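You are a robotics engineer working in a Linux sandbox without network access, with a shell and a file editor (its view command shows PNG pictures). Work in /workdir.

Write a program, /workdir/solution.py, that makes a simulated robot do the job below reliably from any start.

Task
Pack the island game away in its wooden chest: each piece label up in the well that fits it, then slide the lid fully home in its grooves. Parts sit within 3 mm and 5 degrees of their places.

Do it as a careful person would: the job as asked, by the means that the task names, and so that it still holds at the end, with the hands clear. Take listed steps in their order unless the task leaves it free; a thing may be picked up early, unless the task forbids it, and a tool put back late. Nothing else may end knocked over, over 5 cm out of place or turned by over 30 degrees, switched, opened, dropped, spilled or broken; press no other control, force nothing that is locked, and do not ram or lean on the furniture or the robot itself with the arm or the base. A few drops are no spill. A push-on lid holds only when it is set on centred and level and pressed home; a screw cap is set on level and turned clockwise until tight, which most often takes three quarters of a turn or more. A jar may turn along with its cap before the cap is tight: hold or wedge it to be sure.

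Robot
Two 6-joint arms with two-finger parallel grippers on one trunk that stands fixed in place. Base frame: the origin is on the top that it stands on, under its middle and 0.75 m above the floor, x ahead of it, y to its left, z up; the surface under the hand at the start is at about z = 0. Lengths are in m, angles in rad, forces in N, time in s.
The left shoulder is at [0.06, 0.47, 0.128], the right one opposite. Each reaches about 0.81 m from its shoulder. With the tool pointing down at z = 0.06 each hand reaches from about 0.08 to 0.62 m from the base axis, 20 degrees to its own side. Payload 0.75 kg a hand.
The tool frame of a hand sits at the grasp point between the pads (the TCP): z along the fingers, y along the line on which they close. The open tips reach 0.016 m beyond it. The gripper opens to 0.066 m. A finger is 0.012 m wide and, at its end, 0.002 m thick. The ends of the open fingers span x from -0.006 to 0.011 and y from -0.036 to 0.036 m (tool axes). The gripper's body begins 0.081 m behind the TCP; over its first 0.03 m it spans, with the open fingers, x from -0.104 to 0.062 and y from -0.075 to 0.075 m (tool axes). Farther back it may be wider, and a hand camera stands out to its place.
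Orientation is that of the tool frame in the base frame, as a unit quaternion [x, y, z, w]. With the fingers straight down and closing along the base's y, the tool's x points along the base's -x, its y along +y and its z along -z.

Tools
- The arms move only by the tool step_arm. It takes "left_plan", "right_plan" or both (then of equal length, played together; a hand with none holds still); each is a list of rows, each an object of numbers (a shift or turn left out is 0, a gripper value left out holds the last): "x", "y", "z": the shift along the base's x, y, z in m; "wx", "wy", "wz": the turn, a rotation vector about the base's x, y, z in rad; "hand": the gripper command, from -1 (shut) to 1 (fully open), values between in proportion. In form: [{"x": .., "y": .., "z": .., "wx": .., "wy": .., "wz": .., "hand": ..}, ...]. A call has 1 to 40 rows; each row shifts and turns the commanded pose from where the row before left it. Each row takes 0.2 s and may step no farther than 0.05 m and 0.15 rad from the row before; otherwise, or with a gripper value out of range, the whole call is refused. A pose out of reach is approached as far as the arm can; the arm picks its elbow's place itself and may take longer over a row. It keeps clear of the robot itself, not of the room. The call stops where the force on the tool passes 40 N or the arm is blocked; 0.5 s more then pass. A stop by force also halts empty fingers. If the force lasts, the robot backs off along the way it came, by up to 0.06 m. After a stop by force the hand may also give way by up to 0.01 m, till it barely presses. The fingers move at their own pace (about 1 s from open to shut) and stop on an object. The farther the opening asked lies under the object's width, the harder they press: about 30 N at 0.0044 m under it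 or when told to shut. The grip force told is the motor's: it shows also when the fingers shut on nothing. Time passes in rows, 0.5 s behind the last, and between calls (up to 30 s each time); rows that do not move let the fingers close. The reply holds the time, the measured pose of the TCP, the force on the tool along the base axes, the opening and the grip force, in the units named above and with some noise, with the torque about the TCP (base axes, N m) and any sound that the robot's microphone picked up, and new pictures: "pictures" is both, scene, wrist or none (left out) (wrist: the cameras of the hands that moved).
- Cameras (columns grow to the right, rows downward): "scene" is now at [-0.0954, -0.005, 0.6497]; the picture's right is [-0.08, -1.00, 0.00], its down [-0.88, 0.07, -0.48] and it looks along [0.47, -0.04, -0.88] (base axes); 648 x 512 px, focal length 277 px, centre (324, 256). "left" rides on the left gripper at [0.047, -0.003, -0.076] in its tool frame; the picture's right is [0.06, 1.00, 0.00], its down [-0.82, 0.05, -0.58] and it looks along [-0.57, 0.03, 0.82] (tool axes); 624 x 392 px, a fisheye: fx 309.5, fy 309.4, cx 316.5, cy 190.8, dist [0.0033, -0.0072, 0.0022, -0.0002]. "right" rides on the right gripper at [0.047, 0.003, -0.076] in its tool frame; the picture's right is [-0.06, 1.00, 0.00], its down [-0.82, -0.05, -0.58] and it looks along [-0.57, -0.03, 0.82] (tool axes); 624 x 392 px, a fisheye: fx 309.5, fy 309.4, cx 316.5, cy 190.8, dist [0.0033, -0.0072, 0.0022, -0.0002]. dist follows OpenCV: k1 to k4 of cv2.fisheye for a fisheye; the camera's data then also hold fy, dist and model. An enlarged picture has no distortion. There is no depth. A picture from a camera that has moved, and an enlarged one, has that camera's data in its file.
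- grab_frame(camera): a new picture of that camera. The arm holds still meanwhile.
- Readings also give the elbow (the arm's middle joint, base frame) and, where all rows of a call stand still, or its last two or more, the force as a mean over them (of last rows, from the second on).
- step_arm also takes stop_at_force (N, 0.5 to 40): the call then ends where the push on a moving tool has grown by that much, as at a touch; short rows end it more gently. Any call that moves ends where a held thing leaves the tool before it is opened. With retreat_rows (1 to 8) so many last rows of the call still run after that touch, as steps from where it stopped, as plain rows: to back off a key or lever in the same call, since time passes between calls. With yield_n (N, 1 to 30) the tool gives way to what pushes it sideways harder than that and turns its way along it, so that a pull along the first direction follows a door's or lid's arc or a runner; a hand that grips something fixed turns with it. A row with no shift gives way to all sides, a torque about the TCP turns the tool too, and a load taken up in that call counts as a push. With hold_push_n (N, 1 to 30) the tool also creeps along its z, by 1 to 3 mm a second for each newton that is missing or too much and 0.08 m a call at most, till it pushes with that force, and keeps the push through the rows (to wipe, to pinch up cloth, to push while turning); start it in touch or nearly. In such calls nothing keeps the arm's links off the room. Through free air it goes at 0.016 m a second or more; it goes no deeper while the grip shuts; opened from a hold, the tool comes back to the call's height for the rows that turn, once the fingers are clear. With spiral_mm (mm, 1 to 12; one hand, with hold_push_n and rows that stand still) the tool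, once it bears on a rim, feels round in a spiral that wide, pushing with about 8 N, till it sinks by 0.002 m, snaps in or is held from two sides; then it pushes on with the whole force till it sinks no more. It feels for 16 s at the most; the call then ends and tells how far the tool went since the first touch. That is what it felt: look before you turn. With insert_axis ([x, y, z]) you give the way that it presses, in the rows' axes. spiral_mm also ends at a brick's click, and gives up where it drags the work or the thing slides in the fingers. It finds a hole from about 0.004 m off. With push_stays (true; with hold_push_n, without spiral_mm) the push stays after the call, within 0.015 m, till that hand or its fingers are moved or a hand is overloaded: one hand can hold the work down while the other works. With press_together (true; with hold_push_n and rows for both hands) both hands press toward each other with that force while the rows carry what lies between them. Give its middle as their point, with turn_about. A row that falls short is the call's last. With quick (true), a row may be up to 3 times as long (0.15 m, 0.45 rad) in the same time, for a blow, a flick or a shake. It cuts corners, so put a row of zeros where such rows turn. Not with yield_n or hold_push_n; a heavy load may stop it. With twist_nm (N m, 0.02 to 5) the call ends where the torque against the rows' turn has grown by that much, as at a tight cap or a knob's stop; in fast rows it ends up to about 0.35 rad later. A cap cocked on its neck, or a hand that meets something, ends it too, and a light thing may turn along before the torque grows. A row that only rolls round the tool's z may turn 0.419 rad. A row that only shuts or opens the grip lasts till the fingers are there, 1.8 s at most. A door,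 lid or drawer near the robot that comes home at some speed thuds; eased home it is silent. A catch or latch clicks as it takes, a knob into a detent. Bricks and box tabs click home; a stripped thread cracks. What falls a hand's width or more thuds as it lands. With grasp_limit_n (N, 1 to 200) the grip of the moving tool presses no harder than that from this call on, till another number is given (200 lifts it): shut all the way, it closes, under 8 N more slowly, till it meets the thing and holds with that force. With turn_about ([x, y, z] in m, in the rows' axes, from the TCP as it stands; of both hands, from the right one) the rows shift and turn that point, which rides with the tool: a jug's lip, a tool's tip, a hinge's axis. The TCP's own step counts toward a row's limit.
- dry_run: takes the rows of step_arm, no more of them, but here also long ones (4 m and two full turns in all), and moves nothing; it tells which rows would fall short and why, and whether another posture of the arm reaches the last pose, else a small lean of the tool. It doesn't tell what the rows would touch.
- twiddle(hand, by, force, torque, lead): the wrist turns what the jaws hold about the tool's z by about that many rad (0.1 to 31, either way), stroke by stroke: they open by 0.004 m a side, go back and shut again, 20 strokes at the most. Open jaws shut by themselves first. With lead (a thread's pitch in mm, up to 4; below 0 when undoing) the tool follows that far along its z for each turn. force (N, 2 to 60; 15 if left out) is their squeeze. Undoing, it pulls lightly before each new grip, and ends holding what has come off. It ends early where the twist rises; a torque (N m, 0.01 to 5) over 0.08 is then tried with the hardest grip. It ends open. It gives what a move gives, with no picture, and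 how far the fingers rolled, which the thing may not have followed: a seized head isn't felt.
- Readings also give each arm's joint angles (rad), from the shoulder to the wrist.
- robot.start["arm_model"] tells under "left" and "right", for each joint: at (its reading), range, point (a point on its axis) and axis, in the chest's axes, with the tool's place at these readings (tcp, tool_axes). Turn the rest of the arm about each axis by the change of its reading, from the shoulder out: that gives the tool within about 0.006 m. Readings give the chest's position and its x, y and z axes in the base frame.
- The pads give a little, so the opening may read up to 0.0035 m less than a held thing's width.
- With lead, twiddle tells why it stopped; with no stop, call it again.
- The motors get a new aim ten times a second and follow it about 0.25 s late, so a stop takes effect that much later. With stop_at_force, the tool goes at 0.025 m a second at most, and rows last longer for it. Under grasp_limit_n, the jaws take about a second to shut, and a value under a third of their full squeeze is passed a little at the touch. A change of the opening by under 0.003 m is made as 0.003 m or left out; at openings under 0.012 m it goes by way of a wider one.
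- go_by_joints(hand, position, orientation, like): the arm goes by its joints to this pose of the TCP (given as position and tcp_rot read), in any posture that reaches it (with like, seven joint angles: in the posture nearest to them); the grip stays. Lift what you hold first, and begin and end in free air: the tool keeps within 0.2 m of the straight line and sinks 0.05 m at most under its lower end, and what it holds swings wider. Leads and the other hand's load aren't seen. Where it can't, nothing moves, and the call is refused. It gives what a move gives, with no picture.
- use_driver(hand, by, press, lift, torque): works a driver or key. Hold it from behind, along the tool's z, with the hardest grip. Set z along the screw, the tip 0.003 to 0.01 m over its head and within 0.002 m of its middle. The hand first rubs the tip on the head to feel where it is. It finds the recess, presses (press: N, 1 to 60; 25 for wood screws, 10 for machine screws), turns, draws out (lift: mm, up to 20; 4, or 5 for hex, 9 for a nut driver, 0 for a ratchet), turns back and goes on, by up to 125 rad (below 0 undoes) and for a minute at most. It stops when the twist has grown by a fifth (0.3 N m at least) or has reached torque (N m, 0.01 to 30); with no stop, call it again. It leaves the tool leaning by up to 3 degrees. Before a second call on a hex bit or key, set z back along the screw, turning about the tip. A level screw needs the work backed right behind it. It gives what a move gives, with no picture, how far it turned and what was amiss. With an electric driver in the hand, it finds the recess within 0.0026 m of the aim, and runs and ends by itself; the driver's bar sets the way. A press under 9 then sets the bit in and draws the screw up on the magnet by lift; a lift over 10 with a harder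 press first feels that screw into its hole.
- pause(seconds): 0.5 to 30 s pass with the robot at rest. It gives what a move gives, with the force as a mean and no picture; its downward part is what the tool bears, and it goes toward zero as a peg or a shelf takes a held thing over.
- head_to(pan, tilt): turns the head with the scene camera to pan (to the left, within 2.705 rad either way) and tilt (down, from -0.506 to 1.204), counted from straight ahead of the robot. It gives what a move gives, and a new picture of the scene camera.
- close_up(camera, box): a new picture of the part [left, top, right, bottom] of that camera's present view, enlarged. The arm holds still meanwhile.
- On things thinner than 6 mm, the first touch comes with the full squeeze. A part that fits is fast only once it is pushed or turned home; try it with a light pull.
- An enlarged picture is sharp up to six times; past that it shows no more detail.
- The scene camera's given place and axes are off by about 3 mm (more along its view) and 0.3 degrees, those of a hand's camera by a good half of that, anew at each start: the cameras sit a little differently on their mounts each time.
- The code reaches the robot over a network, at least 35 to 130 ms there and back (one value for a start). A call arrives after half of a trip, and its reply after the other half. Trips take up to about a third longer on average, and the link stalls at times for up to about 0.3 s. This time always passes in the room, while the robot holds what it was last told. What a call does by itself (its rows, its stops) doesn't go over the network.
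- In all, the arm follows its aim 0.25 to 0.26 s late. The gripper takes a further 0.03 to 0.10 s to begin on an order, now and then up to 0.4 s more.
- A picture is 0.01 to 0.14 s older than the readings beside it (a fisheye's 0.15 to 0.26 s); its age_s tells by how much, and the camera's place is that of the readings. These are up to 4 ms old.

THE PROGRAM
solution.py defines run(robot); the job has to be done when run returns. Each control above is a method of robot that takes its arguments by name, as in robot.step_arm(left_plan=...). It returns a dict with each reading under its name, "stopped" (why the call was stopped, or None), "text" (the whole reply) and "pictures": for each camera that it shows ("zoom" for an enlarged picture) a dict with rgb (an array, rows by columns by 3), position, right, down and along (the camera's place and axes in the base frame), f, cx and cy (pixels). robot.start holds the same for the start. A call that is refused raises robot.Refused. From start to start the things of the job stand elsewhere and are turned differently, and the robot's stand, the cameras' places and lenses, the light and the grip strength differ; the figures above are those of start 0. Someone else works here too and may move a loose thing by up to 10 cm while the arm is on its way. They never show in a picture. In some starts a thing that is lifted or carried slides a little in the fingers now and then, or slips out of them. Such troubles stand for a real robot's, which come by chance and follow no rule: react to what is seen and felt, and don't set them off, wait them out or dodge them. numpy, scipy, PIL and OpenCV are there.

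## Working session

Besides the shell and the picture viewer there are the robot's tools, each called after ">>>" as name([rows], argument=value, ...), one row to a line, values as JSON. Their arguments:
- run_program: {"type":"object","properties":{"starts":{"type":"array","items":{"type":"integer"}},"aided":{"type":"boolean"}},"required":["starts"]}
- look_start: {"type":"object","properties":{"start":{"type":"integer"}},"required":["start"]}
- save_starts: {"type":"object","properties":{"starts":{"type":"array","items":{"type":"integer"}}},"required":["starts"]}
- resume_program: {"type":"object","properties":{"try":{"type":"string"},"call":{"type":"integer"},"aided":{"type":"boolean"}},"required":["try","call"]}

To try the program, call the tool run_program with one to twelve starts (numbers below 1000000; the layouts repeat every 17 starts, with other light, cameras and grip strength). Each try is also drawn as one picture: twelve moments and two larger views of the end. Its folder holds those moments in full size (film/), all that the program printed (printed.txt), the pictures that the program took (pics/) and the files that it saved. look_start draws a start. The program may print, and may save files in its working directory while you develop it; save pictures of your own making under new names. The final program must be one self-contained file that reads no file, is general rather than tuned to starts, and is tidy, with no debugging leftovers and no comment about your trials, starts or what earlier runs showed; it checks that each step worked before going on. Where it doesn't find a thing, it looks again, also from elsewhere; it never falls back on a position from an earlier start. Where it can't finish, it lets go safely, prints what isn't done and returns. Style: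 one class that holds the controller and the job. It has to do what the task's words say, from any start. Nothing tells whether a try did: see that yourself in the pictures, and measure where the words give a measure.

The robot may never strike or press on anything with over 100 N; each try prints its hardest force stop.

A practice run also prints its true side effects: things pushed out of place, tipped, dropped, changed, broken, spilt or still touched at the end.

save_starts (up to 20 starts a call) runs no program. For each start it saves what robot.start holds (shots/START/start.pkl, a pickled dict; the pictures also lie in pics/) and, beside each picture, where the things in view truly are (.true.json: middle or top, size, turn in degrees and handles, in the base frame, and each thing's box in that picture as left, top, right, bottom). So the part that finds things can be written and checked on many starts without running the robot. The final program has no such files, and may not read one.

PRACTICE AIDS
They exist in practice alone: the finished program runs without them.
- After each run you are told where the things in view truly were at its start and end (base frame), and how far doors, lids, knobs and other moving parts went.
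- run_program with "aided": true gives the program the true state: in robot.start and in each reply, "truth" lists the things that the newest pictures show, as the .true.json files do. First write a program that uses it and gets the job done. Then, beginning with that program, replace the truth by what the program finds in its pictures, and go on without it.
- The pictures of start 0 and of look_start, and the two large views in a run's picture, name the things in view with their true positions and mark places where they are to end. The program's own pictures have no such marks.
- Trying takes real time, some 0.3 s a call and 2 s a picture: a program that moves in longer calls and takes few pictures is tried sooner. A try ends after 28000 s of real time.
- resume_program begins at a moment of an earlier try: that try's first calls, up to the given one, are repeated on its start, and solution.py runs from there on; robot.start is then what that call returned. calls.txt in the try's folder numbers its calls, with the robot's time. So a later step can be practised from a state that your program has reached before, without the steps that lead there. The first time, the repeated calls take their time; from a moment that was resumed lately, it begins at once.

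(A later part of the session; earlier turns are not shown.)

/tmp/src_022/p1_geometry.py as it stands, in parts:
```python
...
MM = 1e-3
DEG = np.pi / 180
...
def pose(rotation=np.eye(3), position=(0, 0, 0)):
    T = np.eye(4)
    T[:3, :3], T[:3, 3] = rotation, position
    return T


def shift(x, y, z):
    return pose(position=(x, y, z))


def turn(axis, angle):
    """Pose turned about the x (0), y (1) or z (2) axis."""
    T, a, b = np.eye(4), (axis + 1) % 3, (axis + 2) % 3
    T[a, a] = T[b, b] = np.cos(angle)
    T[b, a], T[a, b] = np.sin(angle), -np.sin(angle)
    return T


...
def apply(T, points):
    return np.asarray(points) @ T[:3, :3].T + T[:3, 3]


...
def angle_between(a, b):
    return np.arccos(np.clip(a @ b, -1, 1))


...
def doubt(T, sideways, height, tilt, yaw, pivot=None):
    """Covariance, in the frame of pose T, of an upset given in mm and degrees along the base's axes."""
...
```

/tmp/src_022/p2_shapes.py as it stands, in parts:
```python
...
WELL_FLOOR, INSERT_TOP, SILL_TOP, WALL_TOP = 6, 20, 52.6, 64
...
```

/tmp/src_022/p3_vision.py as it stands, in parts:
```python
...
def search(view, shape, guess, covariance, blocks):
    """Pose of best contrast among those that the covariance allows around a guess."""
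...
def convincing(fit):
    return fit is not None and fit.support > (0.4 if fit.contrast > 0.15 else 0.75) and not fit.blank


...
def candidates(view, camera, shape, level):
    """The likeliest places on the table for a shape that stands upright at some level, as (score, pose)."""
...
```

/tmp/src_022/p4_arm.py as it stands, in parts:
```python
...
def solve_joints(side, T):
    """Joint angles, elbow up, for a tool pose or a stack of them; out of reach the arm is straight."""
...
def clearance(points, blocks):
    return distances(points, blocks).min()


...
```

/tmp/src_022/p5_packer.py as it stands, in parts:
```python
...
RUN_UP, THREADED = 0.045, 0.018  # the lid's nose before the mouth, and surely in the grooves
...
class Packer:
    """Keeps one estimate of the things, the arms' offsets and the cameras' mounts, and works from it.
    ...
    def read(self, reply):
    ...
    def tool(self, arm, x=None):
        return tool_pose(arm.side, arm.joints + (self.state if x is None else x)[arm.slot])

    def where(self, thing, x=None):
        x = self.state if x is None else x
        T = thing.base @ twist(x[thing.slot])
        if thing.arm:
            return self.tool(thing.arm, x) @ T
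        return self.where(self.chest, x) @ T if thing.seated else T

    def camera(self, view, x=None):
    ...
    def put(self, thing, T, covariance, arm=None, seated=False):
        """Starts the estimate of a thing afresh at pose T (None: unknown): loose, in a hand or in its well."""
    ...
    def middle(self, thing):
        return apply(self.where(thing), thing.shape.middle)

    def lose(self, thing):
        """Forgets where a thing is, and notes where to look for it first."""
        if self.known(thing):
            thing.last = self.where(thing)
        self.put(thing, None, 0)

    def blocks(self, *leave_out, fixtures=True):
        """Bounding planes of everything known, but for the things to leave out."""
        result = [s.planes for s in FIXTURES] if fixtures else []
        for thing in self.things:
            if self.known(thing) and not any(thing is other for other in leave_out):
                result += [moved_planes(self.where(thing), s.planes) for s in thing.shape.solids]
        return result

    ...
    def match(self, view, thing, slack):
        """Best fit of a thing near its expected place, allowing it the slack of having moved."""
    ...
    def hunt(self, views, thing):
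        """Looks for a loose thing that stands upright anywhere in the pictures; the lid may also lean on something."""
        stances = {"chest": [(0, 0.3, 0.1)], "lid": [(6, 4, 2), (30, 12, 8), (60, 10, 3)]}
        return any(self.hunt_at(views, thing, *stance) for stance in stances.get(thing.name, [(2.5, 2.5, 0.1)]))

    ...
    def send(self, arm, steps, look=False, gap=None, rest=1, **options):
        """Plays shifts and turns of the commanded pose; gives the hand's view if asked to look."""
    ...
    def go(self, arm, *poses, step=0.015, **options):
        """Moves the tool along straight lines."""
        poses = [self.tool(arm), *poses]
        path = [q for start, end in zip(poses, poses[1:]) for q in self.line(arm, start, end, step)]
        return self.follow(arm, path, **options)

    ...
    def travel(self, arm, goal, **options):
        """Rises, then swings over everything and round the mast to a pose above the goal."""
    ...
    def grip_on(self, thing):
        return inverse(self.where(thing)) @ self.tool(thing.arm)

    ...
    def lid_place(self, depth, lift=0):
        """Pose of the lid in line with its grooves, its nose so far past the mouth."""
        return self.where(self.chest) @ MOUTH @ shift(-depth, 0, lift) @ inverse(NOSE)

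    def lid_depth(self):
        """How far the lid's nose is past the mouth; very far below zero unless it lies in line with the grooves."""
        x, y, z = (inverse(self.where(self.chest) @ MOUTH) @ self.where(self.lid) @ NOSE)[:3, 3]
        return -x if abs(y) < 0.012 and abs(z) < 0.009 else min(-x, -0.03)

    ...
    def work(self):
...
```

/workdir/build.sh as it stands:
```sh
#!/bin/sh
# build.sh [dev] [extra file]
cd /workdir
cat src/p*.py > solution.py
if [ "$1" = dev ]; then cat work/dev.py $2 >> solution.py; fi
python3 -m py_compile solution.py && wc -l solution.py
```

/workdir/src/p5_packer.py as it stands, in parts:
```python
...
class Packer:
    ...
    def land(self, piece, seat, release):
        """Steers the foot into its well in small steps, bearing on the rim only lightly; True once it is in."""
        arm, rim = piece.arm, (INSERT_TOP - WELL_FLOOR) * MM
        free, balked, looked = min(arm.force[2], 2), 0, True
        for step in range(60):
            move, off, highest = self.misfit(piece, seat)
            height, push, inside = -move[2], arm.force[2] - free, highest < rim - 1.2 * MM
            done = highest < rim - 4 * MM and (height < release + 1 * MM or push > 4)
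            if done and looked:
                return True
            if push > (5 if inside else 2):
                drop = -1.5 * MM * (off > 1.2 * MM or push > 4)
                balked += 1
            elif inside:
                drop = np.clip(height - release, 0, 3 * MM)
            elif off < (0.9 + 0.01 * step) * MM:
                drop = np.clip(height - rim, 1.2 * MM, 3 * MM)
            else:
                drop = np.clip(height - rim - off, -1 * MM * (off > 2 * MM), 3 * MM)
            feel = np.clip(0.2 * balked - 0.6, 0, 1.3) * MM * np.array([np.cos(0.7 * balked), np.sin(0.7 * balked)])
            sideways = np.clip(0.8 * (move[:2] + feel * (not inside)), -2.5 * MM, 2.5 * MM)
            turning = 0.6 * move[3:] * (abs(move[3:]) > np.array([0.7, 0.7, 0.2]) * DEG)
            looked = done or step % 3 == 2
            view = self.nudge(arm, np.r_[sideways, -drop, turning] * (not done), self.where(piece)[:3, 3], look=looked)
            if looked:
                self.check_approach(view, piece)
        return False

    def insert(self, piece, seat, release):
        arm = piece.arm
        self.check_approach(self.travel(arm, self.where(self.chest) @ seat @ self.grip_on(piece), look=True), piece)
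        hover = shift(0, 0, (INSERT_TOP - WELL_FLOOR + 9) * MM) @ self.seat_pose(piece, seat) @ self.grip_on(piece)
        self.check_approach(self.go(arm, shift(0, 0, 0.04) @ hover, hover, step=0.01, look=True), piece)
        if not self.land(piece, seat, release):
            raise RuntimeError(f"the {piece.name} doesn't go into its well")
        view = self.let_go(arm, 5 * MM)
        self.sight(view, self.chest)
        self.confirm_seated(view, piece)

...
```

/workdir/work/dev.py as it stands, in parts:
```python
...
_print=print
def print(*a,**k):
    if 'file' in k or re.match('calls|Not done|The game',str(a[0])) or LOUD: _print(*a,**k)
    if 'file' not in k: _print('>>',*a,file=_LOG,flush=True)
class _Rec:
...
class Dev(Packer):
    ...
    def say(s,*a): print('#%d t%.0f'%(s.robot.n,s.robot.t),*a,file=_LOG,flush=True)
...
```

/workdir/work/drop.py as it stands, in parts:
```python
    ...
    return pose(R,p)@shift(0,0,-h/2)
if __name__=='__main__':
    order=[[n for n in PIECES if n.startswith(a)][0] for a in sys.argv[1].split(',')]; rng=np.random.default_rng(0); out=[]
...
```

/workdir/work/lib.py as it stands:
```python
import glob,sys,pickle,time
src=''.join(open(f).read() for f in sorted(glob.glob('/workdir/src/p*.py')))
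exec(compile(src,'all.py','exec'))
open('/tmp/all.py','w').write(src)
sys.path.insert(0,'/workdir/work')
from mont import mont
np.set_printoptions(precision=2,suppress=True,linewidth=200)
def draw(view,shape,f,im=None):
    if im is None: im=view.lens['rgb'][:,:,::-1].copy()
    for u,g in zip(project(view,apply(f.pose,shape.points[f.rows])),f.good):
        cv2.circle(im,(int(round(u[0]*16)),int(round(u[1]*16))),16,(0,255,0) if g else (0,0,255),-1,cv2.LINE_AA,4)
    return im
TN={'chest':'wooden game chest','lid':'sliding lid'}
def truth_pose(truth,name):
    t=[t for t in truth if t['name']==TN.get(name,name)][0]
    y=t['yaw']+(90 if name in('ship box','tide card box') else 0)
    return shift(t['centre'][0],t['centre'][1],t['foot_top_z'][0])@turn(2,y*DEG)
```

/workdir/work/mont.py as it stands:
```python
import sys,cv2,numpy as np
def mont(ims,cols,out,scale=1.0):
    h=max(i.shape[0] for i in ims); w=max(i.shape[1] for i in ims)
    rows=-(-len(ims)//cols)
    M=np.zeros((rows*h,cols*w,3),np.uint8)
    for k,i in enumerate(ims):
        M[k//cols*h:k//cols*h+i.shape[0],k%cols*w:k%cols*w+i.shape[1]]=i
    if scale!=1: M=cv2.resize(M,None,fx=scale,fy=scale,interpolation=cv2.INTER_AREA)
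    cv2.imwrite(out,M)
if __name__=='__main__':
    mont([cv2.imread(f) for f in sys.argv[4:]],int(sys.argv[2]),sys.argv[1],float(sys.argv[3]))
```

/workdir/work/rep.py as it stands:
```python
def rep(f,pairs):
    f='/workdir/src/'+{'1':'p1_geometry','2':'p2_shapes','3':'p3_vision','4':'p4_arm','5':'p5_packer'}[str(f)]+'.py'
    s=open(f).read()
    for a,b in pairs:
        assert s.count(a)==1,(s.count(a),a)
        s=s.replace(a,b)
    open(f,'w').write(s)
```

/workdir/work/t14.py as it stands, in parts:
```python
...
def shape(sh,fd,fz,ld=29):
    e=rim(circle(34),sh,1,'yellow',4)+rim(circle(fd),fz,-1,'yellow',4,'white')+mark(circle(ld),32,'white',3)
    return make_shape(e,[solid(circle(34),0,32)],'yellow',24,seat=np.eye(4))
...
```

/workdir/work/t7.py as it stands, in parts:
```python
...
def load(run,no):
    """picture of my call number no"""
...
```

View /tmp/m.png

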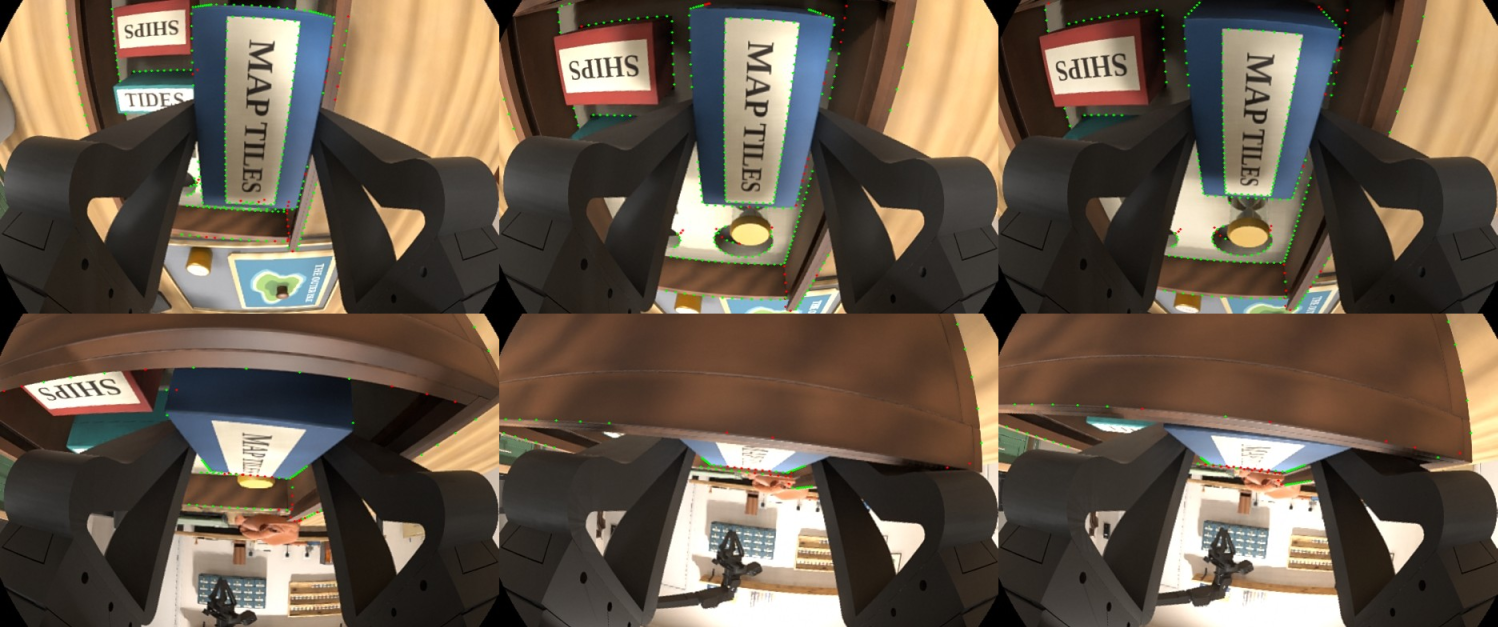

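```bash
cd /workdir && cat > /tmp/d6.py <<'EOF'
import glob,re,numpy as np
R={}
for d in sorted(glob.glob('/workdir/runs/02[013]_start*')+glob.glob('/workdir/runs/018_start*')):
    name=None
    for l in open(d+'/dev.txt'):
        m=re.search(r'INSERT (\w+).*q \[(.*)\]',l)
        if m: name=m.group(1); q=m.group(2)
        m=re.search(r'misfit off (\S+) h (\S+) tilt (\S+)',l)
        if m and name: R.setdefault(name,[]).append((float(m.group(2)),float(m.group(1)),d[-12:],q)); name=None
for k,v in R.items():
    h=np.array([x[0] for x in v]); print(k,len(v),'h',np.percentile(h,[0,10,50,90,100]).round(1),'off',np.percentile([x[1] for x in v],[50,90,100]).round(1),[x for x in v if x[0]<17.5][:3])
EOF
python3 /tmp/d6.py; cat > /tmp/d2.py <<'EOF'
exec(open('/workdir/work/lib.py').read())
np.set_printoptions(precision=3,suppress=True,linewidth=200)
log=pickle.load(open('/workdir/runs/023_start2/log.pkl','rb'))
for n,name,kw,r in log[200:205]:
    T=pose(Rotation.from_quat(r['left_tcp_rot']).as_matrix(),r['left_position'])
    print(n,solve_joints('left',T), np.array([[x.get(k,0) for k in 'xyz'] for x in kw['left_plan']][-9:]).round(4).tolist())
EOF
python3 /tmp/d2.py | cut -c1-400; grep -n "^#20[12] " runs/023_start2/dev.txt | cut -c1-170
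```

```text
ship 26 h [13.2 22.8 24.  28.5 31.7] off [1.7 3.3 3.9] [(13.2, 3.9, 's/021_start1', ' 1.2  0.8  1.   0.   1.4 -1.9')]
pawn 27 h [12.2 16.2 22.6 24.6 26.3] off [2.6 3.9 5.1] [(13.5, 3.57, 's/018_start4', '-1.2  0.8  1.   0.1  1.3 -1.2'), (16.4, 2.74, '/020_start15', '-1.2  0.8  1.   0.2  1.3 -1.3'), (12.2, 1.88, 's/020_start7', '-1.3  0.8  0.9  0.1  1.3 -1.2')]
coin 27 h [21.3 22.4 23.7 25.8 26.6] off [1.6 3.  3.7] []
map 28 h [12.1 13.9 18.3 23.  30.1] off [2.8 4.4 6. ] [(14.0, 4.26, '018_start126', '-1.   0.7  1.  -0.   1.4 -2.5'), (14.6, 3.75, '/020_start13', '-1.   0.8  1.   0.   1.4  0.6'), (16.0, 4.57, 's/020_start7', '-1.   0.8  1.  -0.   1.4  0.7')]
dice 27 h [16.1 22.6 24.2 28.3 29.4] off [1.9 3.2 3.6] [(16.1, 2.89, '/020_start16', '-1.2  0.8  0.9  0.1  1.1 -0.3')]
tide 28 h [13.6 15.5 22.2 28.8 30.1] off [2.2 3.7 4.3] [(17.2, 3.03, '/020_start10', '-1.2  0.7  1.1 -0.   1.3 -1.1'), (16.0, 4.05, '/020_start11', '-1.2  0.8  1.   0.   1.4 -1.2'), (13.6, 4.3, '/020_start14', '-1.2  0.7  1.2  0.   1.3 -1.3')]
sand 28 h [19.1 21.  23.4 31.7 35.7] off [1.9 3.  4.2] []
200 [-0.633 -0.065  2.306 -0.004  0.871 -1.023] [[0.0, 0.0, 0.0]]
201 [-0.991  0.79   0.718 -0.021  1.637  0.618] [[-0.0004, -0.0135, -0.0024], [-0.0015, -0.011, -0.0028], [-0.0015, -0.011, -0.0028], [-0.0037, -0.0164, -0.0051], [-0.003, -0.0102, -0.0037], [-0.0012, -0.0036, -0.0014], [-0.0007, 0.0011, -0.0004], [0.0, 0.0, 0.0], [0.0, 0.0, 0.0]]
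202 [-0.985  0.739  1.007 -0.006  1.382  0.602] [[0.0028, 0.0056, -0.0039], [0.0, 0.0038, -0.0039], [-0.0001, 0.0002, -0.0136], [-0.0004, 0.0007, -0.0178], [-0.0002, 0.0003, -0.0089], [-0.0001, 0.0002, -0.008], [-0.0001, 0.0002, -0.008], [0.0, 0.0, 0.0], [0.0, 0.0, 0.0]]
203 [-0.982  0.74   1.02  -0.019  1.36   0.615] [[0.0009, -0.0015, 0.0011]]
204 [-0.982  0.73   1.044 -0.019  1.328  0.616] [[0.0009, -0.0017, -0.0029]]
208:#201 t680   see left map tile box held OK sup 0.92 con 0.53 n136 surp 1 inn [-0.2 -0.4  0.8] [ 0.1 -0.2  0.4] vs truth [1.6 4.9 0.4] tilt 2
209:#201 t680   see left chest  OK sup 0.76 con 0.39 n109 surp 4 inn [ 3.8  3.1 -0.5] [-0.5 -0.2  0.9] vs truth [-2.1  1.8  0. ] tilt 0
210:#202 t683   see left map tile box held OK sup 0.86 con 0.55 n126 surp 48 inn [-0.4  0.8 -0.2] [ 1.6 -0.1  0.2] vs truth [-2.2  1.9  0.4] tilt 3
211:#202 t683   see left chest  OK sup 0.84 con 0.38 n152 surp 0 inn [ 0.3  0.  -0. ] [-0.2 -0.  -0.1] vs truth [-2.1  1.9 -0. ] tilt 0
212:#202 t683   misfit off 6.05 h 12.5 tilt 2.4 xy 1.20 -4.84 yaw -0.74 F [ 3.6 -6.3  3.6]
```

```bash
cd /workdir && cat > /tmp/e1.py <<'EOF'
exec(open('/workdir/work/rep.py').read())
rep(5,[('''(INSERT_TOP - WELL_FLOOR + 9) * MM)''','''(INSERT_TOP - WELL_FLOOR + 15) * MM)'''),
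('''        free, balked, looked = min(arm.force[2], 2), 0, True
''','''        free, balked, looked, fingers = min(arm.force[2], 2), 0, True, self.tool(arm)[:3, 2]
'''),
('''            if push > (5 if inside else 2):
                drop = -1.5 * MM * (off > 1.2 * MM or push > 4)
''','''            if angle_between(fingers, self.tool(arm)[:3, 2]) > 15 * DEG:
                break
            retreat = max(0.4 * off, 1.5 * MM)
            if push > (5 if inside else 2):
                drop = -retreat * (off > 1.2 * MM or push > 4)
'''),
('''-1 * MM * (off > 2 * MM), 3 * MM)''','''-retreat * (off > 2 * MM), 3 * MM)'''),
])
EOF
python3 /tmp/e1.py && cat > work/sab2.py <<'EOF'
class Sab(Dev):
    """lets the lid go once"""
    def drop(s):
        arm=s.lid.arm; s.done=True; s.say('SAB depth',s.lid_depth()*1e3)
        s.send(arm,[],gap=0.045,rest=6); s.go(arm,shift(0,0,0.04)@s.tool(arm)); s.send(arm,[],gap=0)
        s.put(s.lid,shift(0,0,-0.04)@s.where(s.lid),np.eye(6)*1e-4)
        raise RuntimeError('SABOTAGE %d'%s.mode)
    def drop_(s):
        arm=s.lid.arm; T=s.where(s.lid)
        try: s.drop()
        finally: s.put(s.lid,T,np.eye(6)*1e-4); s.lose(s.lid)
    def pick(s,thing,plan):
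        super().pick(thing,plan)
        if not s.done and s.mode<2:
            g=s.grip_on(thing); T=s.lid_place(-RUN_UP)
            if s.mode==0: T=shift(*(0.5*(thing.last[:3,3]-T[:3,3])))@T
            else: T=s.lid_place(0.04)@shift(0,0.02,0)@turn(2,0.2)
            s.travel(plan.arm,T@g); s.drop_()
    def watch_lid(s,view):
        super().watch_lid(view)
        if not s.done and s.mode>=2 and s.lid_depth()>[0,0,-0.03,0.003,0.015,0.05][s.mode]: s.drop_()
def run(robot):
    r=_Rec(robot); t0=time.time(); p=Sab(r); p.done=False; p.pieces=[]
    x=[t for t in robot.start['truth'] if 'chest' in t['name']][0]['centre'][0]
    p.mode={325:0,305:1,323:2,309:3,304:4,314:5,355:3,317:1,281:4,267:2}.get(round(x*1e3),3); p.say('MODE',p.mode)
    try: p.work()
    except Exception: traceback.print_exc(file=__import__('sys').stdout)
    finally:
        _print('calls',r.n,'mode',p.mode); pickle.dump(r.log,open('log.pkl','wb'))
EOF
./build.sh dev work/sab2.py
```

```text
1705 solution.py
```

>>> run_program(starts=[0,1,2,4,7,8,9], aided=true)

```text
start 0: the program ran to its end; ended at 157 s after 85 calls; force stops 0; side effects: none; picture: runs/024_start0/film.png
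truly, at the start (base frame, m): wooden game chest middle [0.325, -0.043, 0.032], turned -91.0 degrees; map tile box middle [0.572, 0.059, 0.02], turned -177.0 degrees; dice cup middle [0.159, 0.19, 0.022], turned 34.0 degrees; sand timer middle [0.007, -0.151, 0.022], turned -1.0 degrees; ship box middle [0.343, 0.315, 0.023], turned 171.0 degrees; tide card box middle [0.552, 0.335, 0.022], turned -167.0 degrees; pawn box middle [0.254, 0.191, 0.022], turned -111.0 degrees; coin tin middle [0.252, -0.354, 0.021], turned 16.0 degrees; sliding lid middle [0.413, -0.346, 0.017], turned -70.0 degrees; parts tray middle [0.34, 0.245, 0.006], turned -90.0 degrees; parts tray middle [0.368, -0.363, 0.006], turned -70.0 degrees
truly, at the end (base frame, m): wooden game chest middle [0.326, -0.042, 0.032], turned -91.0 degrees; map tile box middle [0.572, 0.059, 0.02], turned -177.0 degrees; dice cup middle [0.159, 0.19, 0.022], turned 34.0 degrees; sand timer middle [0.007, -0.151, 0.022], turned -1.0 degrees; ship box middle [0.343, 0.315, 0.023], turned 171.0 degrees; tide card box middle [0.552, 0.335, 0.022], turned -167.0 degrees; pawn box middle [0.254, 0.191, 0.022], turned -111.0 degrees; coin tin middle [0.252, -0.354, 0.021], turned 16.0 degrees; sliding lid middle [0.326, -0.043, 0.065], turned -91.0 degrees; orange walking shorts middle [0.397, -0.712, 0.028], its own corners (two of the hem, then the upper outer ends) [[0.434, -0.735, 0.001], [0.426, -0.641, 0.001], [0.44, -0.628, 0.044], [0.463, -0.754, 0.011]], the middle of its top edge [0.406, -0.629, 0.051], 22% lying open; folded shorts middle [0.122, -0.751, 0.024], turned -89.0 degrees; folded shorts middle [0.104, -0.765, 0.008], turned -91.0 degrees; parts tray middle [0.368, -0.363, 0.006], turned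 -70.0 degrees; parts tray middle [0.34, 0.245, 0.006], turned -90.0 degrees
The game is packed and the lid is home.
calls 85 mode 0

start 1: the program ran to its end; ended at 183 s after 95 calls; force stops 0; side effects: none; picture: runs/024_start1/film.png
truly, at the start (base frame, m): wooden game chest middle [0.305, -0.04, 0.032], turned -90.0 degrees; map tile box middle [0.329, 0.165, 0.025], turned 137.0 degrees; dice cup middle [0.12, 0.215, 0.022], turned 171.0 degrees; sand timer middle [0.296, -0.279, 0.027], turned 3.0 degrees; ship box middle [0.574, 0.335, 0.018], turned 139.0 degrees; tide card box middle [0.415, 0.206, 0.027], turned 144.0 degrees; pawn box middle [0.529, 0.101, 0.017], turned 22.0 degrees; coin tin middle [0.18, -0.106, 0.016], turned 76.0 degrees; sliding lid middle [0.422, -0.307, 0.017], turned -91.0 degrees; parts tray middle [0.34, 0.245, 0.006], turned -90.0 degrees; parts tray middle [0.374, -0.306, 0.006], turned -91.0 degrees
truly, at the end (base frame, m): wooden game chest middle [0.305, -0.04, 0.032], turned -90.0 degrees; map tile box middle [0.329, 0.165, 0.025], turned 137.0 degrees; dice cup middle [0.12, 0.215, 0.022], turned 171.0 degrees; sand timer middle [0.296, -0.279, 0.027], turned 3.0 degrees; ship box middle [0.574, 0.335, 0.018], turned 139.0 degrees; tide card box middle [0.415, 0.206, 0.027], turned 144.0 degrees; pawn box middle [0.529, 0.101, 0.017], turned 22.0 degrees; coin tin middle [0.18, -0.106, 0.016], turned 76.0 degrees; sliding lid middle [0.358, -0.259, 0.056], turned -67.0 degrees; orange walking shorts middle [0.397, -0.712, 0.028], its own corners (two of the hem, then the upper outer ends) [[0.434, -0.735, 0.001], [0.426, -0.641, 0.001], [0.44, -0.628, 0.044], [0.463, -0.754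, 0.011]], the middle of its top edge [0.406, -0.629, 0.051], 22% lying open; folded shorts middle [0.122, -0.751, 0.024], turned -89.0 degrees; folded shorts middle [0.104, -0.766, 0.008], turned -91.0 degrees; parts tray middle [0.374, -0.306, 0.006], turned -91.0 degrees; parts tray middle [0.34, 0.245, 0.006], turned -90.0 degrees
Not done: the lid is not home
calls 95 mode 1

start 2: the program ran to its end; ended at 170 s after 86 calls; force stops 0; side effects: none; picture: runs/024_start2/film.png
truly, at the start (base frame, m): wooden game chest middle [0.323, -0.03, 0.032], turned -93.0 degrees; map tile box middle [0.313, 0.325, 0.025], turned 38.0 degrees; dice cup middle [0.559, 0.29, 0.022], turned -162.0 degrees; sand timer middle [0.258, -0.439, 0.027], turned 84.0 degrees; ship box middle [0.577, 0.027, 0.018], turned -19.0 degrees; tide card box middle [0.238, 0.436, 0.022], turned 122.0 degrees; pawn box middle [0.128, 0.32, 0.017], turned -87.0 degrees; coin tin middle [0.283, -0.241, 0.021], turned -41.0 degrees; sliding lid middle [0.404, -0.344, 0.017], turned -87.0 degrees; parts tray middle [0.34, 0.245, 0.006], turned -90.0 degrees; parts tray middle [0.356, -0.347, 0.006], turned -87.0 degrees
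truly, at the end (base frame, m): wooden game chest middle [0.408, -0.019, 0.032], turned -93.0 degrees; map tile box middle [0.313, 0.325, 0.025], turned 38.0 degrees; dice cup middle [0.559, 0.29, 0.022], turned -162.0 degrees; sand timer middle [0.258, -0.439, 0.027], turned 84.0 degrees; ship box middle [0.577, 0.027, 0.018], turned -19.0 degrees; tide card box middle [0.238, 0.436, 0.022], turned 122.0 degrees; pawn box middle [0.128, 0.32, 0.017], turned -87.0 degrees; coin tin middle [0.283, -0.24, 0.021], turned -41.0 degrees; sliding lid middle [0.408, -0.02, 0.065], turned -93.0 degrees; orange walking shorts middle [0.397, -0.712, 0.028], its own corners (two of the hem, then the upper outer ends) [[0.434, -0.735, 0.001], [0.426, -0.641, 0.001], [0.44, -0.628, 0.044], [0.463, -0.754, 0.011]], the middle of its top edge [0.406, -0.629, 0.051], 22% lying open; folded shorts middle [0.122, -0.751, 0.024], turned -89.0 degrees; folded shorts middle [0.104, -0.766, 0.008], turned -91.0 degrees; parts tray middle [0.356, -0.347, 0.006], turned -87.0 degrees; parts tray middle [0.34, 0.245, 0.006], turned -90.0 degrees
The game is packed and the lid is home.
calls 86 mode 2

start 4: the program ran to its end; ended at 180 s after 91 calls; force stops 0; side effects: none; picture: runs/024_start4/film.png
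truly, at the start (base frame, m): wooden game chest middle [0.309, -0.036, 0.032], turned -94.0 degrees; map tile box middle [0.465, 0.014, 0.02], turned 107.0 degrees; dice cup middle [0.534, 0.331, 0.022], turned 2.0 degrees; sand timer middle [0.228, -0.317, 0.027], turned 91.0 degrees; ship box middle [0.354, 0.175, 0.023], turned -30.0 degrees; tide card box middle [0.224, 0.414, 0.022], turned -103.0 degrees; pawn box middle [0.42, 0.285, 0.022], turned -123.0 degrees; coin tin middle [0.266, -0.432, 0.021], turned 49.0 degrees; sliding lid middle [0.392, -0.347, 0.017], turned -92.0 degrees; parts tray middle [0.34, 0.245, 0.006], turned -90.0 degrees; parts tray middle [0.344, -0.345, 0.006], turned -92.0 degrees
truly, at the end (base frame, m): wooden game chest middle [0.311, -0.036, 0.032], turned -94.0 degrees; map tile box middle [0.465, 0.014, 0.02], turned 107.0 degrees; dice cup middle [0.534, 0.331, 0.022], turned 2.0 degrees; sand timer middle [0.228, -0.317, 0.027], turned 91.0 degrees; ship box middle [0.354, 0.175, 0.023], turned -30.0 degrees; tide card box middle [0.224, 0.414, 0.022], turned -103.0 degrees; pawn box middle [0.42, 0.285, 0.022], turned -123.0 degrees; coin tin middle [0.266, -0.432, 0.021], turned 49.0 degrees; sliding lid middle [0.311, -0.038, 0.065], turned -94.0 degrees; orange walking shorts middle [0.397, -0.712, 0.028], its own corners (two of the hem, then the upper outer ends) [[0.434, -0.735, 0.001], [0.426, -0.641, 0.001], [0.44, -0.628, 0.044], [0.463, -0.754, 0.011]], the middle of its top edge [0.406, -0.629, 0.051], 22% lying open; folded shorts middle [0.122, -0.751, 0.024], turned -89.0 degrees; folded shorts middle [0.104, -0.766, 0.008], turned -91.0 degrees; parts tray middle [0.344, -0.345, 0.006], turned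 -92.0 degrees; parts tray middle [0.34, 0.245, 0.006], turned -90.0 degrees
The game is packed and the lid is home.
calls 91 mode 3

start 7: the program ran to its end; ended at 162 s after 74 calls; force stops 0; side effects: none; picture: runs/024_start7/film.png
truly, at the start (base frame, m): wooden game chest middle [0.304, -0.044, 0.032], turned -97.0 degrees; map tile box middle [0.382, 0.343, 0.025], turned -146.0 degrees; dice cup middle [0.305, 0.202, 0.027], turned 89.0 degrees; sand timer middle [0.276, -0.348, 0.027], turned 3.0 degrees; ship box middle [0.608, 0.201, 0.018], turned 50.0 degrees; tide card box middle [0.442, 0.042, 0.022], turned 168.0 degrees; pawn box middle [0.164, 0.278, 0.017], turned 88.0 degrees; coin tin middle [0.296, -0.463, 0.021], turned 98.0 degrees; sliding lid middle [0.393, -0.335, 0.017], turned -82.0 degrees; parts tray middle [0.376, 0.275, 0.006], turned -85.0 degrees; parts tray middle [0.345, -0.342, 0.006], turned -82.0 degrees
truly, at the end (base frame, m): wooden game chest middle [0.305, -0.04, 0.032], turned -96.0 degrees; map tile box middle [0.382, 0.343, 0.025], turned -146.0 degrees; dice cup middle [0.305, 0.202, 0.027], turned 89.0 degrees; sand timer middle [0.276, -0.348, 0.027], turned 3.0 degrees; ship box middle [0.608, 0.201, 0.018], turned 50.0 degrees; tide card box middle [0.442, 0.042, 0.022], turned 168.0 degrees; pawn box middle [0.164, 0.278, 0.017], turned 88.0 degrees; coin tin middle [0.296, -0.463, 0.021], turned 98.0 degrees; sliding lid middle [0.305, -0.042, 0.065], turned -96.0 degrees; orange walking shorts middle [0.397, -0.712, 0.028], its own corners (two of the hem, then the upper outer ends) [[0.434, -0.735, 0.001], [0.426, -0.641, 0.001], [0.44, -0.628, 0.044], [0.463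, -0.754, 0.011]], the middle of its top edge [0.406, -0.629, 0.051], 22% lying open; folded shorts middle [0.122, -0.751, 0.024], turned -89.0 degrees; folded shorts middle [0.104, -0.766, 0.008], turned -91.0 degrees; parts tray middle [0.345, -0.342, 0.006], turned -82.0 degrees; parts tray middle [0.376, 0.275, 0.006], turned -85.0 degrees
The game is packed and the lid is home.
calls 74 mode 4

start 8: the program ran to its end; ended at 163 s after 80 calls; force stops 0; side effects: none; picture: runs/024_start8/film.png
truly, at the start (base frame, m): wooden game chest middle [0.314, -0.038, 0.032], turned -83.0 degrees; map tile box middle [0.32, 0.324, 0.025], turned -124.0 degrees; dice cup middle [0.562, 0.195, 0.022], turned 33.0 degrees; sand timer middle [0.289, -0.333, 0.027], turned -141.0 degrees; ship box middle [0.344, 0.204, 0.023], turned -152.0 degrees; tide card box middle [0.307, 0.422, 0.022], turned -92.0 degrees; pawn box middle [0.228, 0.241, 0.022], turned 83.0 degrees; coin tin middle [0.24, -0.405, 0.021], turned 47.0 degrees; sliding lid middle [0.425, -0.377, 0.017], turned -107.0 degrees; parts tray middle [0.34, 0.245, 0.006], turned -90.0 degrees; parts tray middle [0.379, -0.363, 0.006], turned -107.0 degrees
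truly, at the end (base frame, m): wooden game chest middle [0.317, -0.037, 0.032], turned -83.0 degrees; map tile box middle [0.32, 0.324, 0.025], turned -124.0 degrees; dice cup middle [0.562, 0.195, 0.022], turned 33.0 degrees; sand timer middle [0.289, -0.333, 0.027], turned -141.0 degrees; ship box middle [0.344, 0.204, 0.023], turned -152.0 degrees; tide card box middle [0.307, 0.422, 0.022], turned -92.0 degrees; pawn box middle [0.228, 0.241, 0.022], turned 83.0 degrees; coin tin middle [0.24, -0.405, 0.021], turned 47.0 degrees; sliding lid middle [0.317, -0.039, 0.065], turned -83.0 degrees; orange walking shorts middle [0.397, -0.712, 0.028], its own corners (two of the hem, then the upper outer ends) [[0.434, -0.735, 0.001], [0.426, -0.641, 0.001], [0.44, -0.628, 0.044], [0.463, -0.754, 0.011]], the middle of its top edge [0.406, -0.629, 0.051], 22% lying open; folded shorts middle [0.122, -0.751, 0.024], turned -89.0 degrees; folded shorts middle [0.104, -0.766, 0.008], turned -91.0 degrees; parts tray middle [0.379, -0.363, 0.006], turned -107.0 degrees; parts tray middle [0.34, 0.245, 0.006], turned -90.0 degrees
The game is packed and the lid is home.
calls 80 mode 5

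start 9: the program ran to its end; ended at 186 s after 98 calls; force stops 0; side effects: none; picture: runs/024_start9/film.png
truly, at the start (base frame, m): wooden game chest middle [0.355, 0.044, 0.032], turned 93.0 degrees; map tile box middle [0.169, -0.067, 0.02], turned -175.0 degrees; dice cup middle [0.131, 0.087, 0.022], turned 60.0 degrees; sand timer middle [0.506, 0.266, 0.022], turned 53.0 degrees; ship box middle [0.357, -0.208, 0.023], turned 119.0 degrees; tide card box middle [0.185, -0.221, 0.027], turned -121.0 degrees; pawn box middle [0.309, -0.331, 0.022], turned 120.0 degrees; coin tin middle [0.401, 0.43, 0.021], turned 21.0 degrees; sliding lid middle [0.256, 0.349, 0.017], turned 87.0 degrees; parts tray middle [0.288, -0.274, 0.006], turned 84.0 degrees; parts tray middle [0.304, 0.346, 0.006], turned 87.0 degrees
truly, at the end (base frame, m): wooden game chest middle [0.357, 0.04, 0.032], turned 93.0 degrees; map tile box middle [0.169, -0.067, 0.02], turned -175.0 degrees; dice cup middle [0.131, 0.087, 0.022], turned 60.0 degrees; sand timer middle [0.506, 0.266, 0.022], turned 53.0 degrees; ship box middle [0.357, -0.208, 0.023], turned 119.0 degrees; tide card box middle [0.185, -0.221, 0.027], turned -121.0 degrees; pawn box middle [0.309, -0.331, 0.022], turned 120.0 degrees; coin tin middle [0.401, 0.43, 0.021], turned 21.0 degrees; sliding lid middle [0.356, 0.042, 0.065], turned 93.0 degrees; orange walking shorts middle [0.253, 0.712, 0.028], its own corners (two of the hem, then the upper outer ends) [[0.215, 0.735, 0.001], [0.224, 0.641, 0.001], [0.21, 0.628, 0.044], [0.187, 0.754, 0.011]], the middle of its top edge [0.244, 0.629, 0.051], 22% lying open; parts tray middle [0.304, 0.346, 0.006], turned 87.0 degrees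; folded shorts middle [0.527, 0.751, 0.024], turned 91.0 degrees; folded shorts middle [0.546, 0.766, 0.008], turned 89.0 degrees; parts tray middle [0.288, -0.274, 0.006], turned 84.0 degrees
The game is packed and the lid is home.
calls 98 mode 3
```

```bash
cd /workdir && python3 work/judge.py 024 | cut -c1-150; awk '/SABOTAGE/{f=1} f{print}' runs/024_start1/dev.txt | grep -v "chest  OK" | cut -c1-170 | head -24; ls runs/024_start1/pics | tail -22 | grep png | tr '\n' ' '; ls runs/024_start1/film
```

```text
== 024_start0  thread 18 depth -223.3
   [PICK lid] >> SABOTAGE 0
== 024_start1  thread 0 depth -223.3
   [PICK lid] >> SABOTAGE 1
   [PICK lid] >> the lid is not where it was x6
   [PICK lid] >> Not done: the lid is not home
== 024_start2  thread 15 depth -221.9
   [PICK lid] >> SABOTAGE 2
   [PICK lid] >> the chest is not where it was
== 024_start4  thread 24 depth -222.
   [PICK lid] >> SABOTAGE 3
== 024_start7  thread 15 depth -221.9
   [PICK lid] >> SABOTAGE 4
== 024_start8  thread 18 depth -221.9
   [PICK lid] >> SABOTAGE 5
== 024_start9  thread 24 depth -221.9
   [PICK lid] >> SABOTAGE 3
>> SABOTAGE 1
#23 t63   see head lid  OK sup 0.92 con 0.69 n55 surp 0 inn [-15.   -5.6  -1. ] [2.8 3.1 2.3] vs truth [-15.6   8.6  28.3] tilt 6
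#23 t63 SURVEY ['lid']
#30 t65   see head lid  OK sup 0.82 con 0.58 n79 surp 0 inn [-3.8  0.4 13.8] [3.9 0.5 0.3] vs truth [ 25.4 -11.6 -39.3] tilt 6
#30 t65 PICK lid right lean 0 roll 4 w 20/20/40 cost 0.1 onward 0.0 q [0.6 0.2 2.  0.1 1.  0.3]
#31 t75   see right lid  OK sup 0.43 con 0.28 n78 surp 1 inn [11.1  6.8  4.1] [1.5 0.6 0.3] vs truth [ 30.   -9.2 -38.1] tilt 6
#32 t78   see right lid  FAIL sup 0.37 con 0.31 n60 surp 1094 inn [-12.5  14.1  -2.9] [ 4.  -2.9 13. ] vs truth [ 24.   -8.2 -39.1] tilt 24
>> the lid is not where it was
#36 t86 SURVEY ['lid']
#43 t88   see head lid  OK sup 0.50 con 0.34 n73 surp 0 inn [-0.1  3.3  3.7] [-5.8 -0.9 -7.5] vs truth [ 42.2   5.7 -35.4] tilt 19
#43 t88 PICK lid right lean 5 roll -2 w 20/20/40 cost 0.2 onward 0.0 q [ 0.6  0.3  1.8 -0.1  1.1  1.8]
#44 t98   see right lid  FAIL sup 0.32 con 0.26 n71 surp 17 inn [-40.3 -22.1   0.3] [-1.1 -0.7  1.8] vs truth [ 42.2   5.7 -35.4] tilt 19
>> the lid is not where it was
#48 t106 SURVEY ['lid']
#55 t108   see head lid  OK sup 0.49 con 0.33 n74 surp 0 inn [-0.3  3.5  3.6] [-5.6 -0.9 -7.5] vs truth [ 42.    5.9 -35.5] tilt 19
#55 t108 PICK lid right lean 5 roll -2 w 20/20/40 cost 0.2 onward 0.0 q [ 0.6  0.3  1.8 -0.1  1.1  1.8]
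#56 t118   see right lid  FAIL sup 0.35 con 0.35 n70 surp 10 inn [-43.3 -17.8  10.2] [0.2 2.2 0.1] vs truth [ 42.    5.9 -35.5] tilt 19
>> the lid is not where it was
#60 t125 SURVEY ['lid']
#67 t127   see head lid  OK sup 0.49 con 0.33 n74 surp 0 inn [-0.5  3.6  3.5] [-5.6 -0.8 -7.5] vs truth [ 41.8   6.  -35.5] tilt 19
#67 t127 PICK lid right lean 5 roll -2 w 20/20/40 cost 0.2 onward 0.0 q [ 0.6  0.3  1.8 -0.1  1.1  1.8]
#68 t137   see right lid  FAIL sup 0.33 con 0.33 n71 surp 7 inn [-43.7 -18.    9.7] [-0.4  2.   0.2] vs truth [ 41.8   6.  -35.5] tilt 19
>> the lid is not where it was
#72 t145 SURVEY ['lid']
096_zoom.png 097_right.png 102_zoom.png 103_scene.png 104_zoom.png 105_zoom.png 106_zoom.png 107_zoom.png 108_zoom.png 109_zoom.png 110_right.png 00_0s.png
01_11s.png
02_35s.png
03_50s.png
04_65s.png
05_81s.png
06_98s.png
07_108s.png
08_127s.png
09_145s.png
10_166s.png
11_183s.png
```

```bash
cd /workdir && cat work/replay.py work/lib.py; sed -n '/^def convincing/,/^def blobs/p' src/p3_vision.py; sed -n '/^def best_fit/,/^def convincing/p' src/p3_vision.py | head -40
```

```text
"""replay(run, upto) -> Dev packer fed with the logged replies; raises End at call upto"""
import os
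exec(open('/workdir/work/lib.py').read())
os.makedirs('/tmp/replay%d'%os.getpid(),exist_ok=True); os.chdir('/tmp/replay%d'%os.getpid())
exec(open('/workdir/work/dev.py').read())
class End(BaseException): pass
class Replay:
    class Refused(Exception): pass
    def __init__(s,run,upto):
        s.log=pickle.load(open('/workdir/runs/%s/log.pkl'%run,'rb')); s.upto=upto; s.k=0; s.start=s.log[0][3]
        files=[f for f in sorted(glob.glob('/workdir/runs/%s/pics/*.png'%run),key=lambda f:int(os.path.basename(f).split('_')[0])) if '/000_' not in f]
        for e in s.log[1:]:
            for cam,p in e[3]['pictures'].items():
                p['file']=files.pop(0); assert cam in p['file'],(cam,p['file'])
    def __getattr__(s,name):
        def call(**kw):
            s.k+=1
            if s.k>=min(s.upto+1,len(s.log)): raise End('end')
            n,nm,k0,r=s.log[s.k]
            if nm!=name or k0.get('pictures')!=kw.get('pictures'): raise End('diverged at %d: %s vs %s'%(n,nm,name))
            for p in r['pictures'].values(): p['rgb']=cv2.imread(p['file'])[:,:,::-1].copy()
            return r
        return call
def replay(run,upto=9999,cls=None):
    p=(cls or Dev)(_Rec(Replay(run,upto)))
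    try: p.work()
    except End as e: _print(run,e)
    return p
def freeze(p,view,thing,slack):
    v=Record(**{k:x for k,x in vars(view).items() if k not in('rgb','maps','im')})
    st={k:x for k,x in vars(p).items() if k not in('robot','overview','lastfit')}
    return pickle.dumps((st,v,thing.name,slack,p.robot.n,dict(p.robot.truth)))
def thaw(b):
    st,v,name,slack,n,truth=pickle.loads(b); p=Packer.__new__(Packer); vars(p).update(st)
    v.rgb=v.lens['rgb'].astype(np.float32); v.maps=colour_maps(v.rgb)
    p.chest.shape,p.lid.shape=chest_shape(),lid_shape()
    for t in p.pieces: t.shape=piece_shape(t.name)
    return p,v,[t for t in p.things if t.name==name][0],slack,n,truth
import glob,sys,pickle,time
src=''.join(open(f).read() for f in sorted(glob.glob('/workdir/src/p*.py')))
exec(compile(src,'all.py','exec'))
open('/tmp/all.py','w').write(src)
sys.path.insert(0,'/workdir/work')
from mont import mont
np.set_printoptions(precision=2,suppress=True,linewidth=200)
def draw(view,shape,f,im=None):
    if im is None: im=view.lens['rgb'][:,:,::-1].copy()
    for u,g in zip(project(view,apply(f.pose,shape.points[f.rows])),f.good):
        cv2.circle(im,(int(round(u[0]*16)),int(round(u[1]*16))),16,(0,255,0) if g else (0,0,255),-1,cv2.LINE_AA,4)
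    return im
TN={'chest':'wooden game chest','lid':'sliding lid'}
def truth_pose(truth,name):
    t=[t for t in truth if t['name']==TN.get(name,name)][0]
    y=t['yaw']+(90 if name in('ship box','tide card box') else 0)
    return shift(t['centre'][0],t['centre'][1],t['foot_top_z'][0])@turn(2,y*DEG)
def convincing(fit):
    return fit is not None and fit.support > (0.4 if fit.contrast > 0.15 else 0.75) and not fit.blank


def colour_share(view, colour, points, radius):
    """Share of a colour in a square round each point (camera frame), and whether the point is in view."""
    row, column, seen = pixel_index(view, project(view, points))
    half = (radius * view.lens["f"] / np.linalg.norm(points, axis=1)).astype(int) + 1
    sums = cv2.integral(view.maps[colour] * view.clear)
    total = sum(a * b * sums[np.clip(row + a * half, 0, len(sums) - 1), np.clip(column + b * half, 0, len(sums[0]) - 1)]
                for a in (-1, 1) for b in (-1, 1))
    return total / (2 * half) ** 2, seen


def blobs(views, cameras, shape, points):
def best_fit(view, shape, guess, covariance, blocks):
    """The best of three fits: close to the guess, which has a head start, near it, and by a wider search."""
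    starts = (guess, 0.7, 0.06), (guess, 3, 0), (search(view, shape, guess, covariance, blocks), 3, 0)
    fits = [(refine(view, shape, T, reach * MM, guess, covariance, blocks), bonus) for T, reach, bonus in starts]
    return max(fits, key=lambda pair: pair[0].support + pair[1] if pair[0] else 0)[0]


def lasting_error(T):
    """Covariance of what a fit at pose T gets wrong however many edges it sees."""
    sight_line = T[:3, :3].T @ T[:3, 3]
    distance = np.linalg.norm(sight_line)
    return block_diag(np.outer(sight_line, sight_line) * 0.004 ** 2 + np.eye(3) * (0.0007 * distance) ** 2,
                      np.eye(3) * (0.15 + 0.6 * distance) ** 2 * DEG ** 2)


def convincing(fit):
```

```bash
cd /workdir && cat > /tmp/d7.py <<'EOF'
exec(open('/workdir/work/lib.py').read())
import os
def load(run,n):
    """packer with the tiles of the survey whose head_to is call n"""
    log=pickle.load(open('/workdir/runs/%s/log.pkl'%run,'rb'))
    files=[f for f in sorted(glob.glob('/workdir/runs/%s/pics/*.png'%run),key=lambda f:int(os.path.basename(f).split('_')[0])) if '/000_' not in f]
    for e in log[1:]:
        for cam,p in e[3]['pictures'].items(): p['file']=files.pop(0)
    heads=[e[0] for e in log if e[1]=='head_to']; n=heads[n]
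    p=Packer(Record(start=log[0][3]))
    for a in p.arms: a.parked=True
    def v(k):
        q=list(log[k][3]['pictures'].values())[0]; q['rgb']=cv2.imread(q['file'])[:,:,::-1].copy(); return p.view(q)
    truth={}
    for e in log[:n+7]:
        for t in e[3].get('truth') or []: truth[t['name']]=t
    p.hunt([v(n)],p.chest)
    return p,[v(k) for k in range(n+1,n+7)],truth['sliding lid']
if __name__=='__main__':
  for run,n in [('024_start1',0),('024_start1',1),('024_start1',2),('024_start0',1),('024_start4',1),('024_start9',1),('024_start9',0),('024_start7',1)]:
    try: p,views,t=load(run,n)
    except IndexError: continue
    print(run,n,np.array(t['centre'])*1e3,'tilt',t['tilt']); thing=p.lid; shape=thing.shape
    for level,height,tilt in [(6,4,2),(25,10,8),(42,10,8),(60,10,4)]:
        p.lose(thing); others=p.blocks(); options=[]; t0=time.time()
        for view in views:
            options += [(s,T,view) for s,T in candidates(view,p.camera(view),shape,level*MM) if clearance(apply(T,shape.middle[None]),others)>0]
        res=[]
        for _,T,view in sorted(options,key=lambda o:-o[0])[:5]:
            p.put(thing,T,doubt(T,11,height,tilt,7)); f=p.match(view,thing,0)
            if convincing(f):
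                W=p.camera(view)@f.pose; res.append((round(f.support*f.contrast*f.share**2,3),round(f.support,2),(apply(W,shape.middle)*1e3-np.array(t['centre'])*1e3).round(),round(np.arccos(W[2,2])/DEG)))
        print('   ',level,max(res,key=lambda r:r[0]) if res else None,'%.0fs'%(time.time()-t0))
EOF
OMP_NUM_THREADS=1 python3 /tmp/d7.py 2>&1 | sed 's/np.float..//g' | cut -c1-150
```

```text
024_start1 0 [ 422. -307.   17.] tilt 0
    6 ((0.446), (0.94), array([ 0., -1., -3.]), 0) 1s
    25 ((0.376), (0.94), array([-1., -0., -1.]), 0) 1s
    42 ((0.244), (0.92), array([-3.,  1.,  1.]), 0) 1s
    60 ((0.147), (0.91), array([-5.,  2.,  3.]), 0) 1s
024_start1 1 [ 331. -233.   67.] tilt 6
    6 ((0.189), (0.87), array([ 17., -12., -33.]), 3) 1s
    25 ((0.45), (0.93), array([ 2., -2., -7.]), 6) 1s
    42 ((0.505), (0.95), array([ 1., -1., -5.]), 6) 1s
    60 ((0.543), (0.96), array([-0., -1., -3.]), 6) 1s
024_start1 2 [ 358. -259.   56.] tilt 19
    6 ((0.035), (0.46), array([ 41.,   4., -34.]), 6) 1s
    25 ((0.461), (0.92), array([ 2., -2., -6.]), 19) 1s
    42 ((0.166), (0.47), array([ 10.,   6., -13.]), 24) 1s
    60 ((0.453), (0.9), array([-1., -0., -1.]), 19) 1s
024_start0 1 [ 369. -328.   21.] tilt 2
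    6 ((0.487), (0.95), array([ 8., -2., -4.]), 2) 1s
    25 ((0.369), (0.92), array([ 7., -0., -2.]), 2) 1s
    42 ((0.21), (0.66), array([-12.,  21.,  25.]), 4) 1s
    60 ((0.179), (0.62), array([-19.,  28.,  36.]), 5) 1s
024_start9 1 [344. 256.  42.] tilt 13
    6 ((0.357), (0.83), array([ 10.,   8., -14.]), 13) 1s
    25 ((0.373), (0.91), array([ 2.,  3., -2.]), 13) 1s
    42 ((0.412), (0.91), array([1., 2., 0.]), 13) 1s
    60 ((0.233), (0.63), array([-16., -17.,  28.]), 11) 1s
024_start9 0 [256. 349.  17.] tilt 0
    6 ((0.364), (0.95), array([ 1.,  4., -2.]), 0) 1s
    25 ((0.311), (0.96), array([-0.,  3.,  0.]), 0) 1s
    42 ((0.213), (0.96), array([-2.,  1.,  4.]), 0) 1s
    60 ((0.106), (0.7), array([-35., -20.,  48.]), 8) 1s
```

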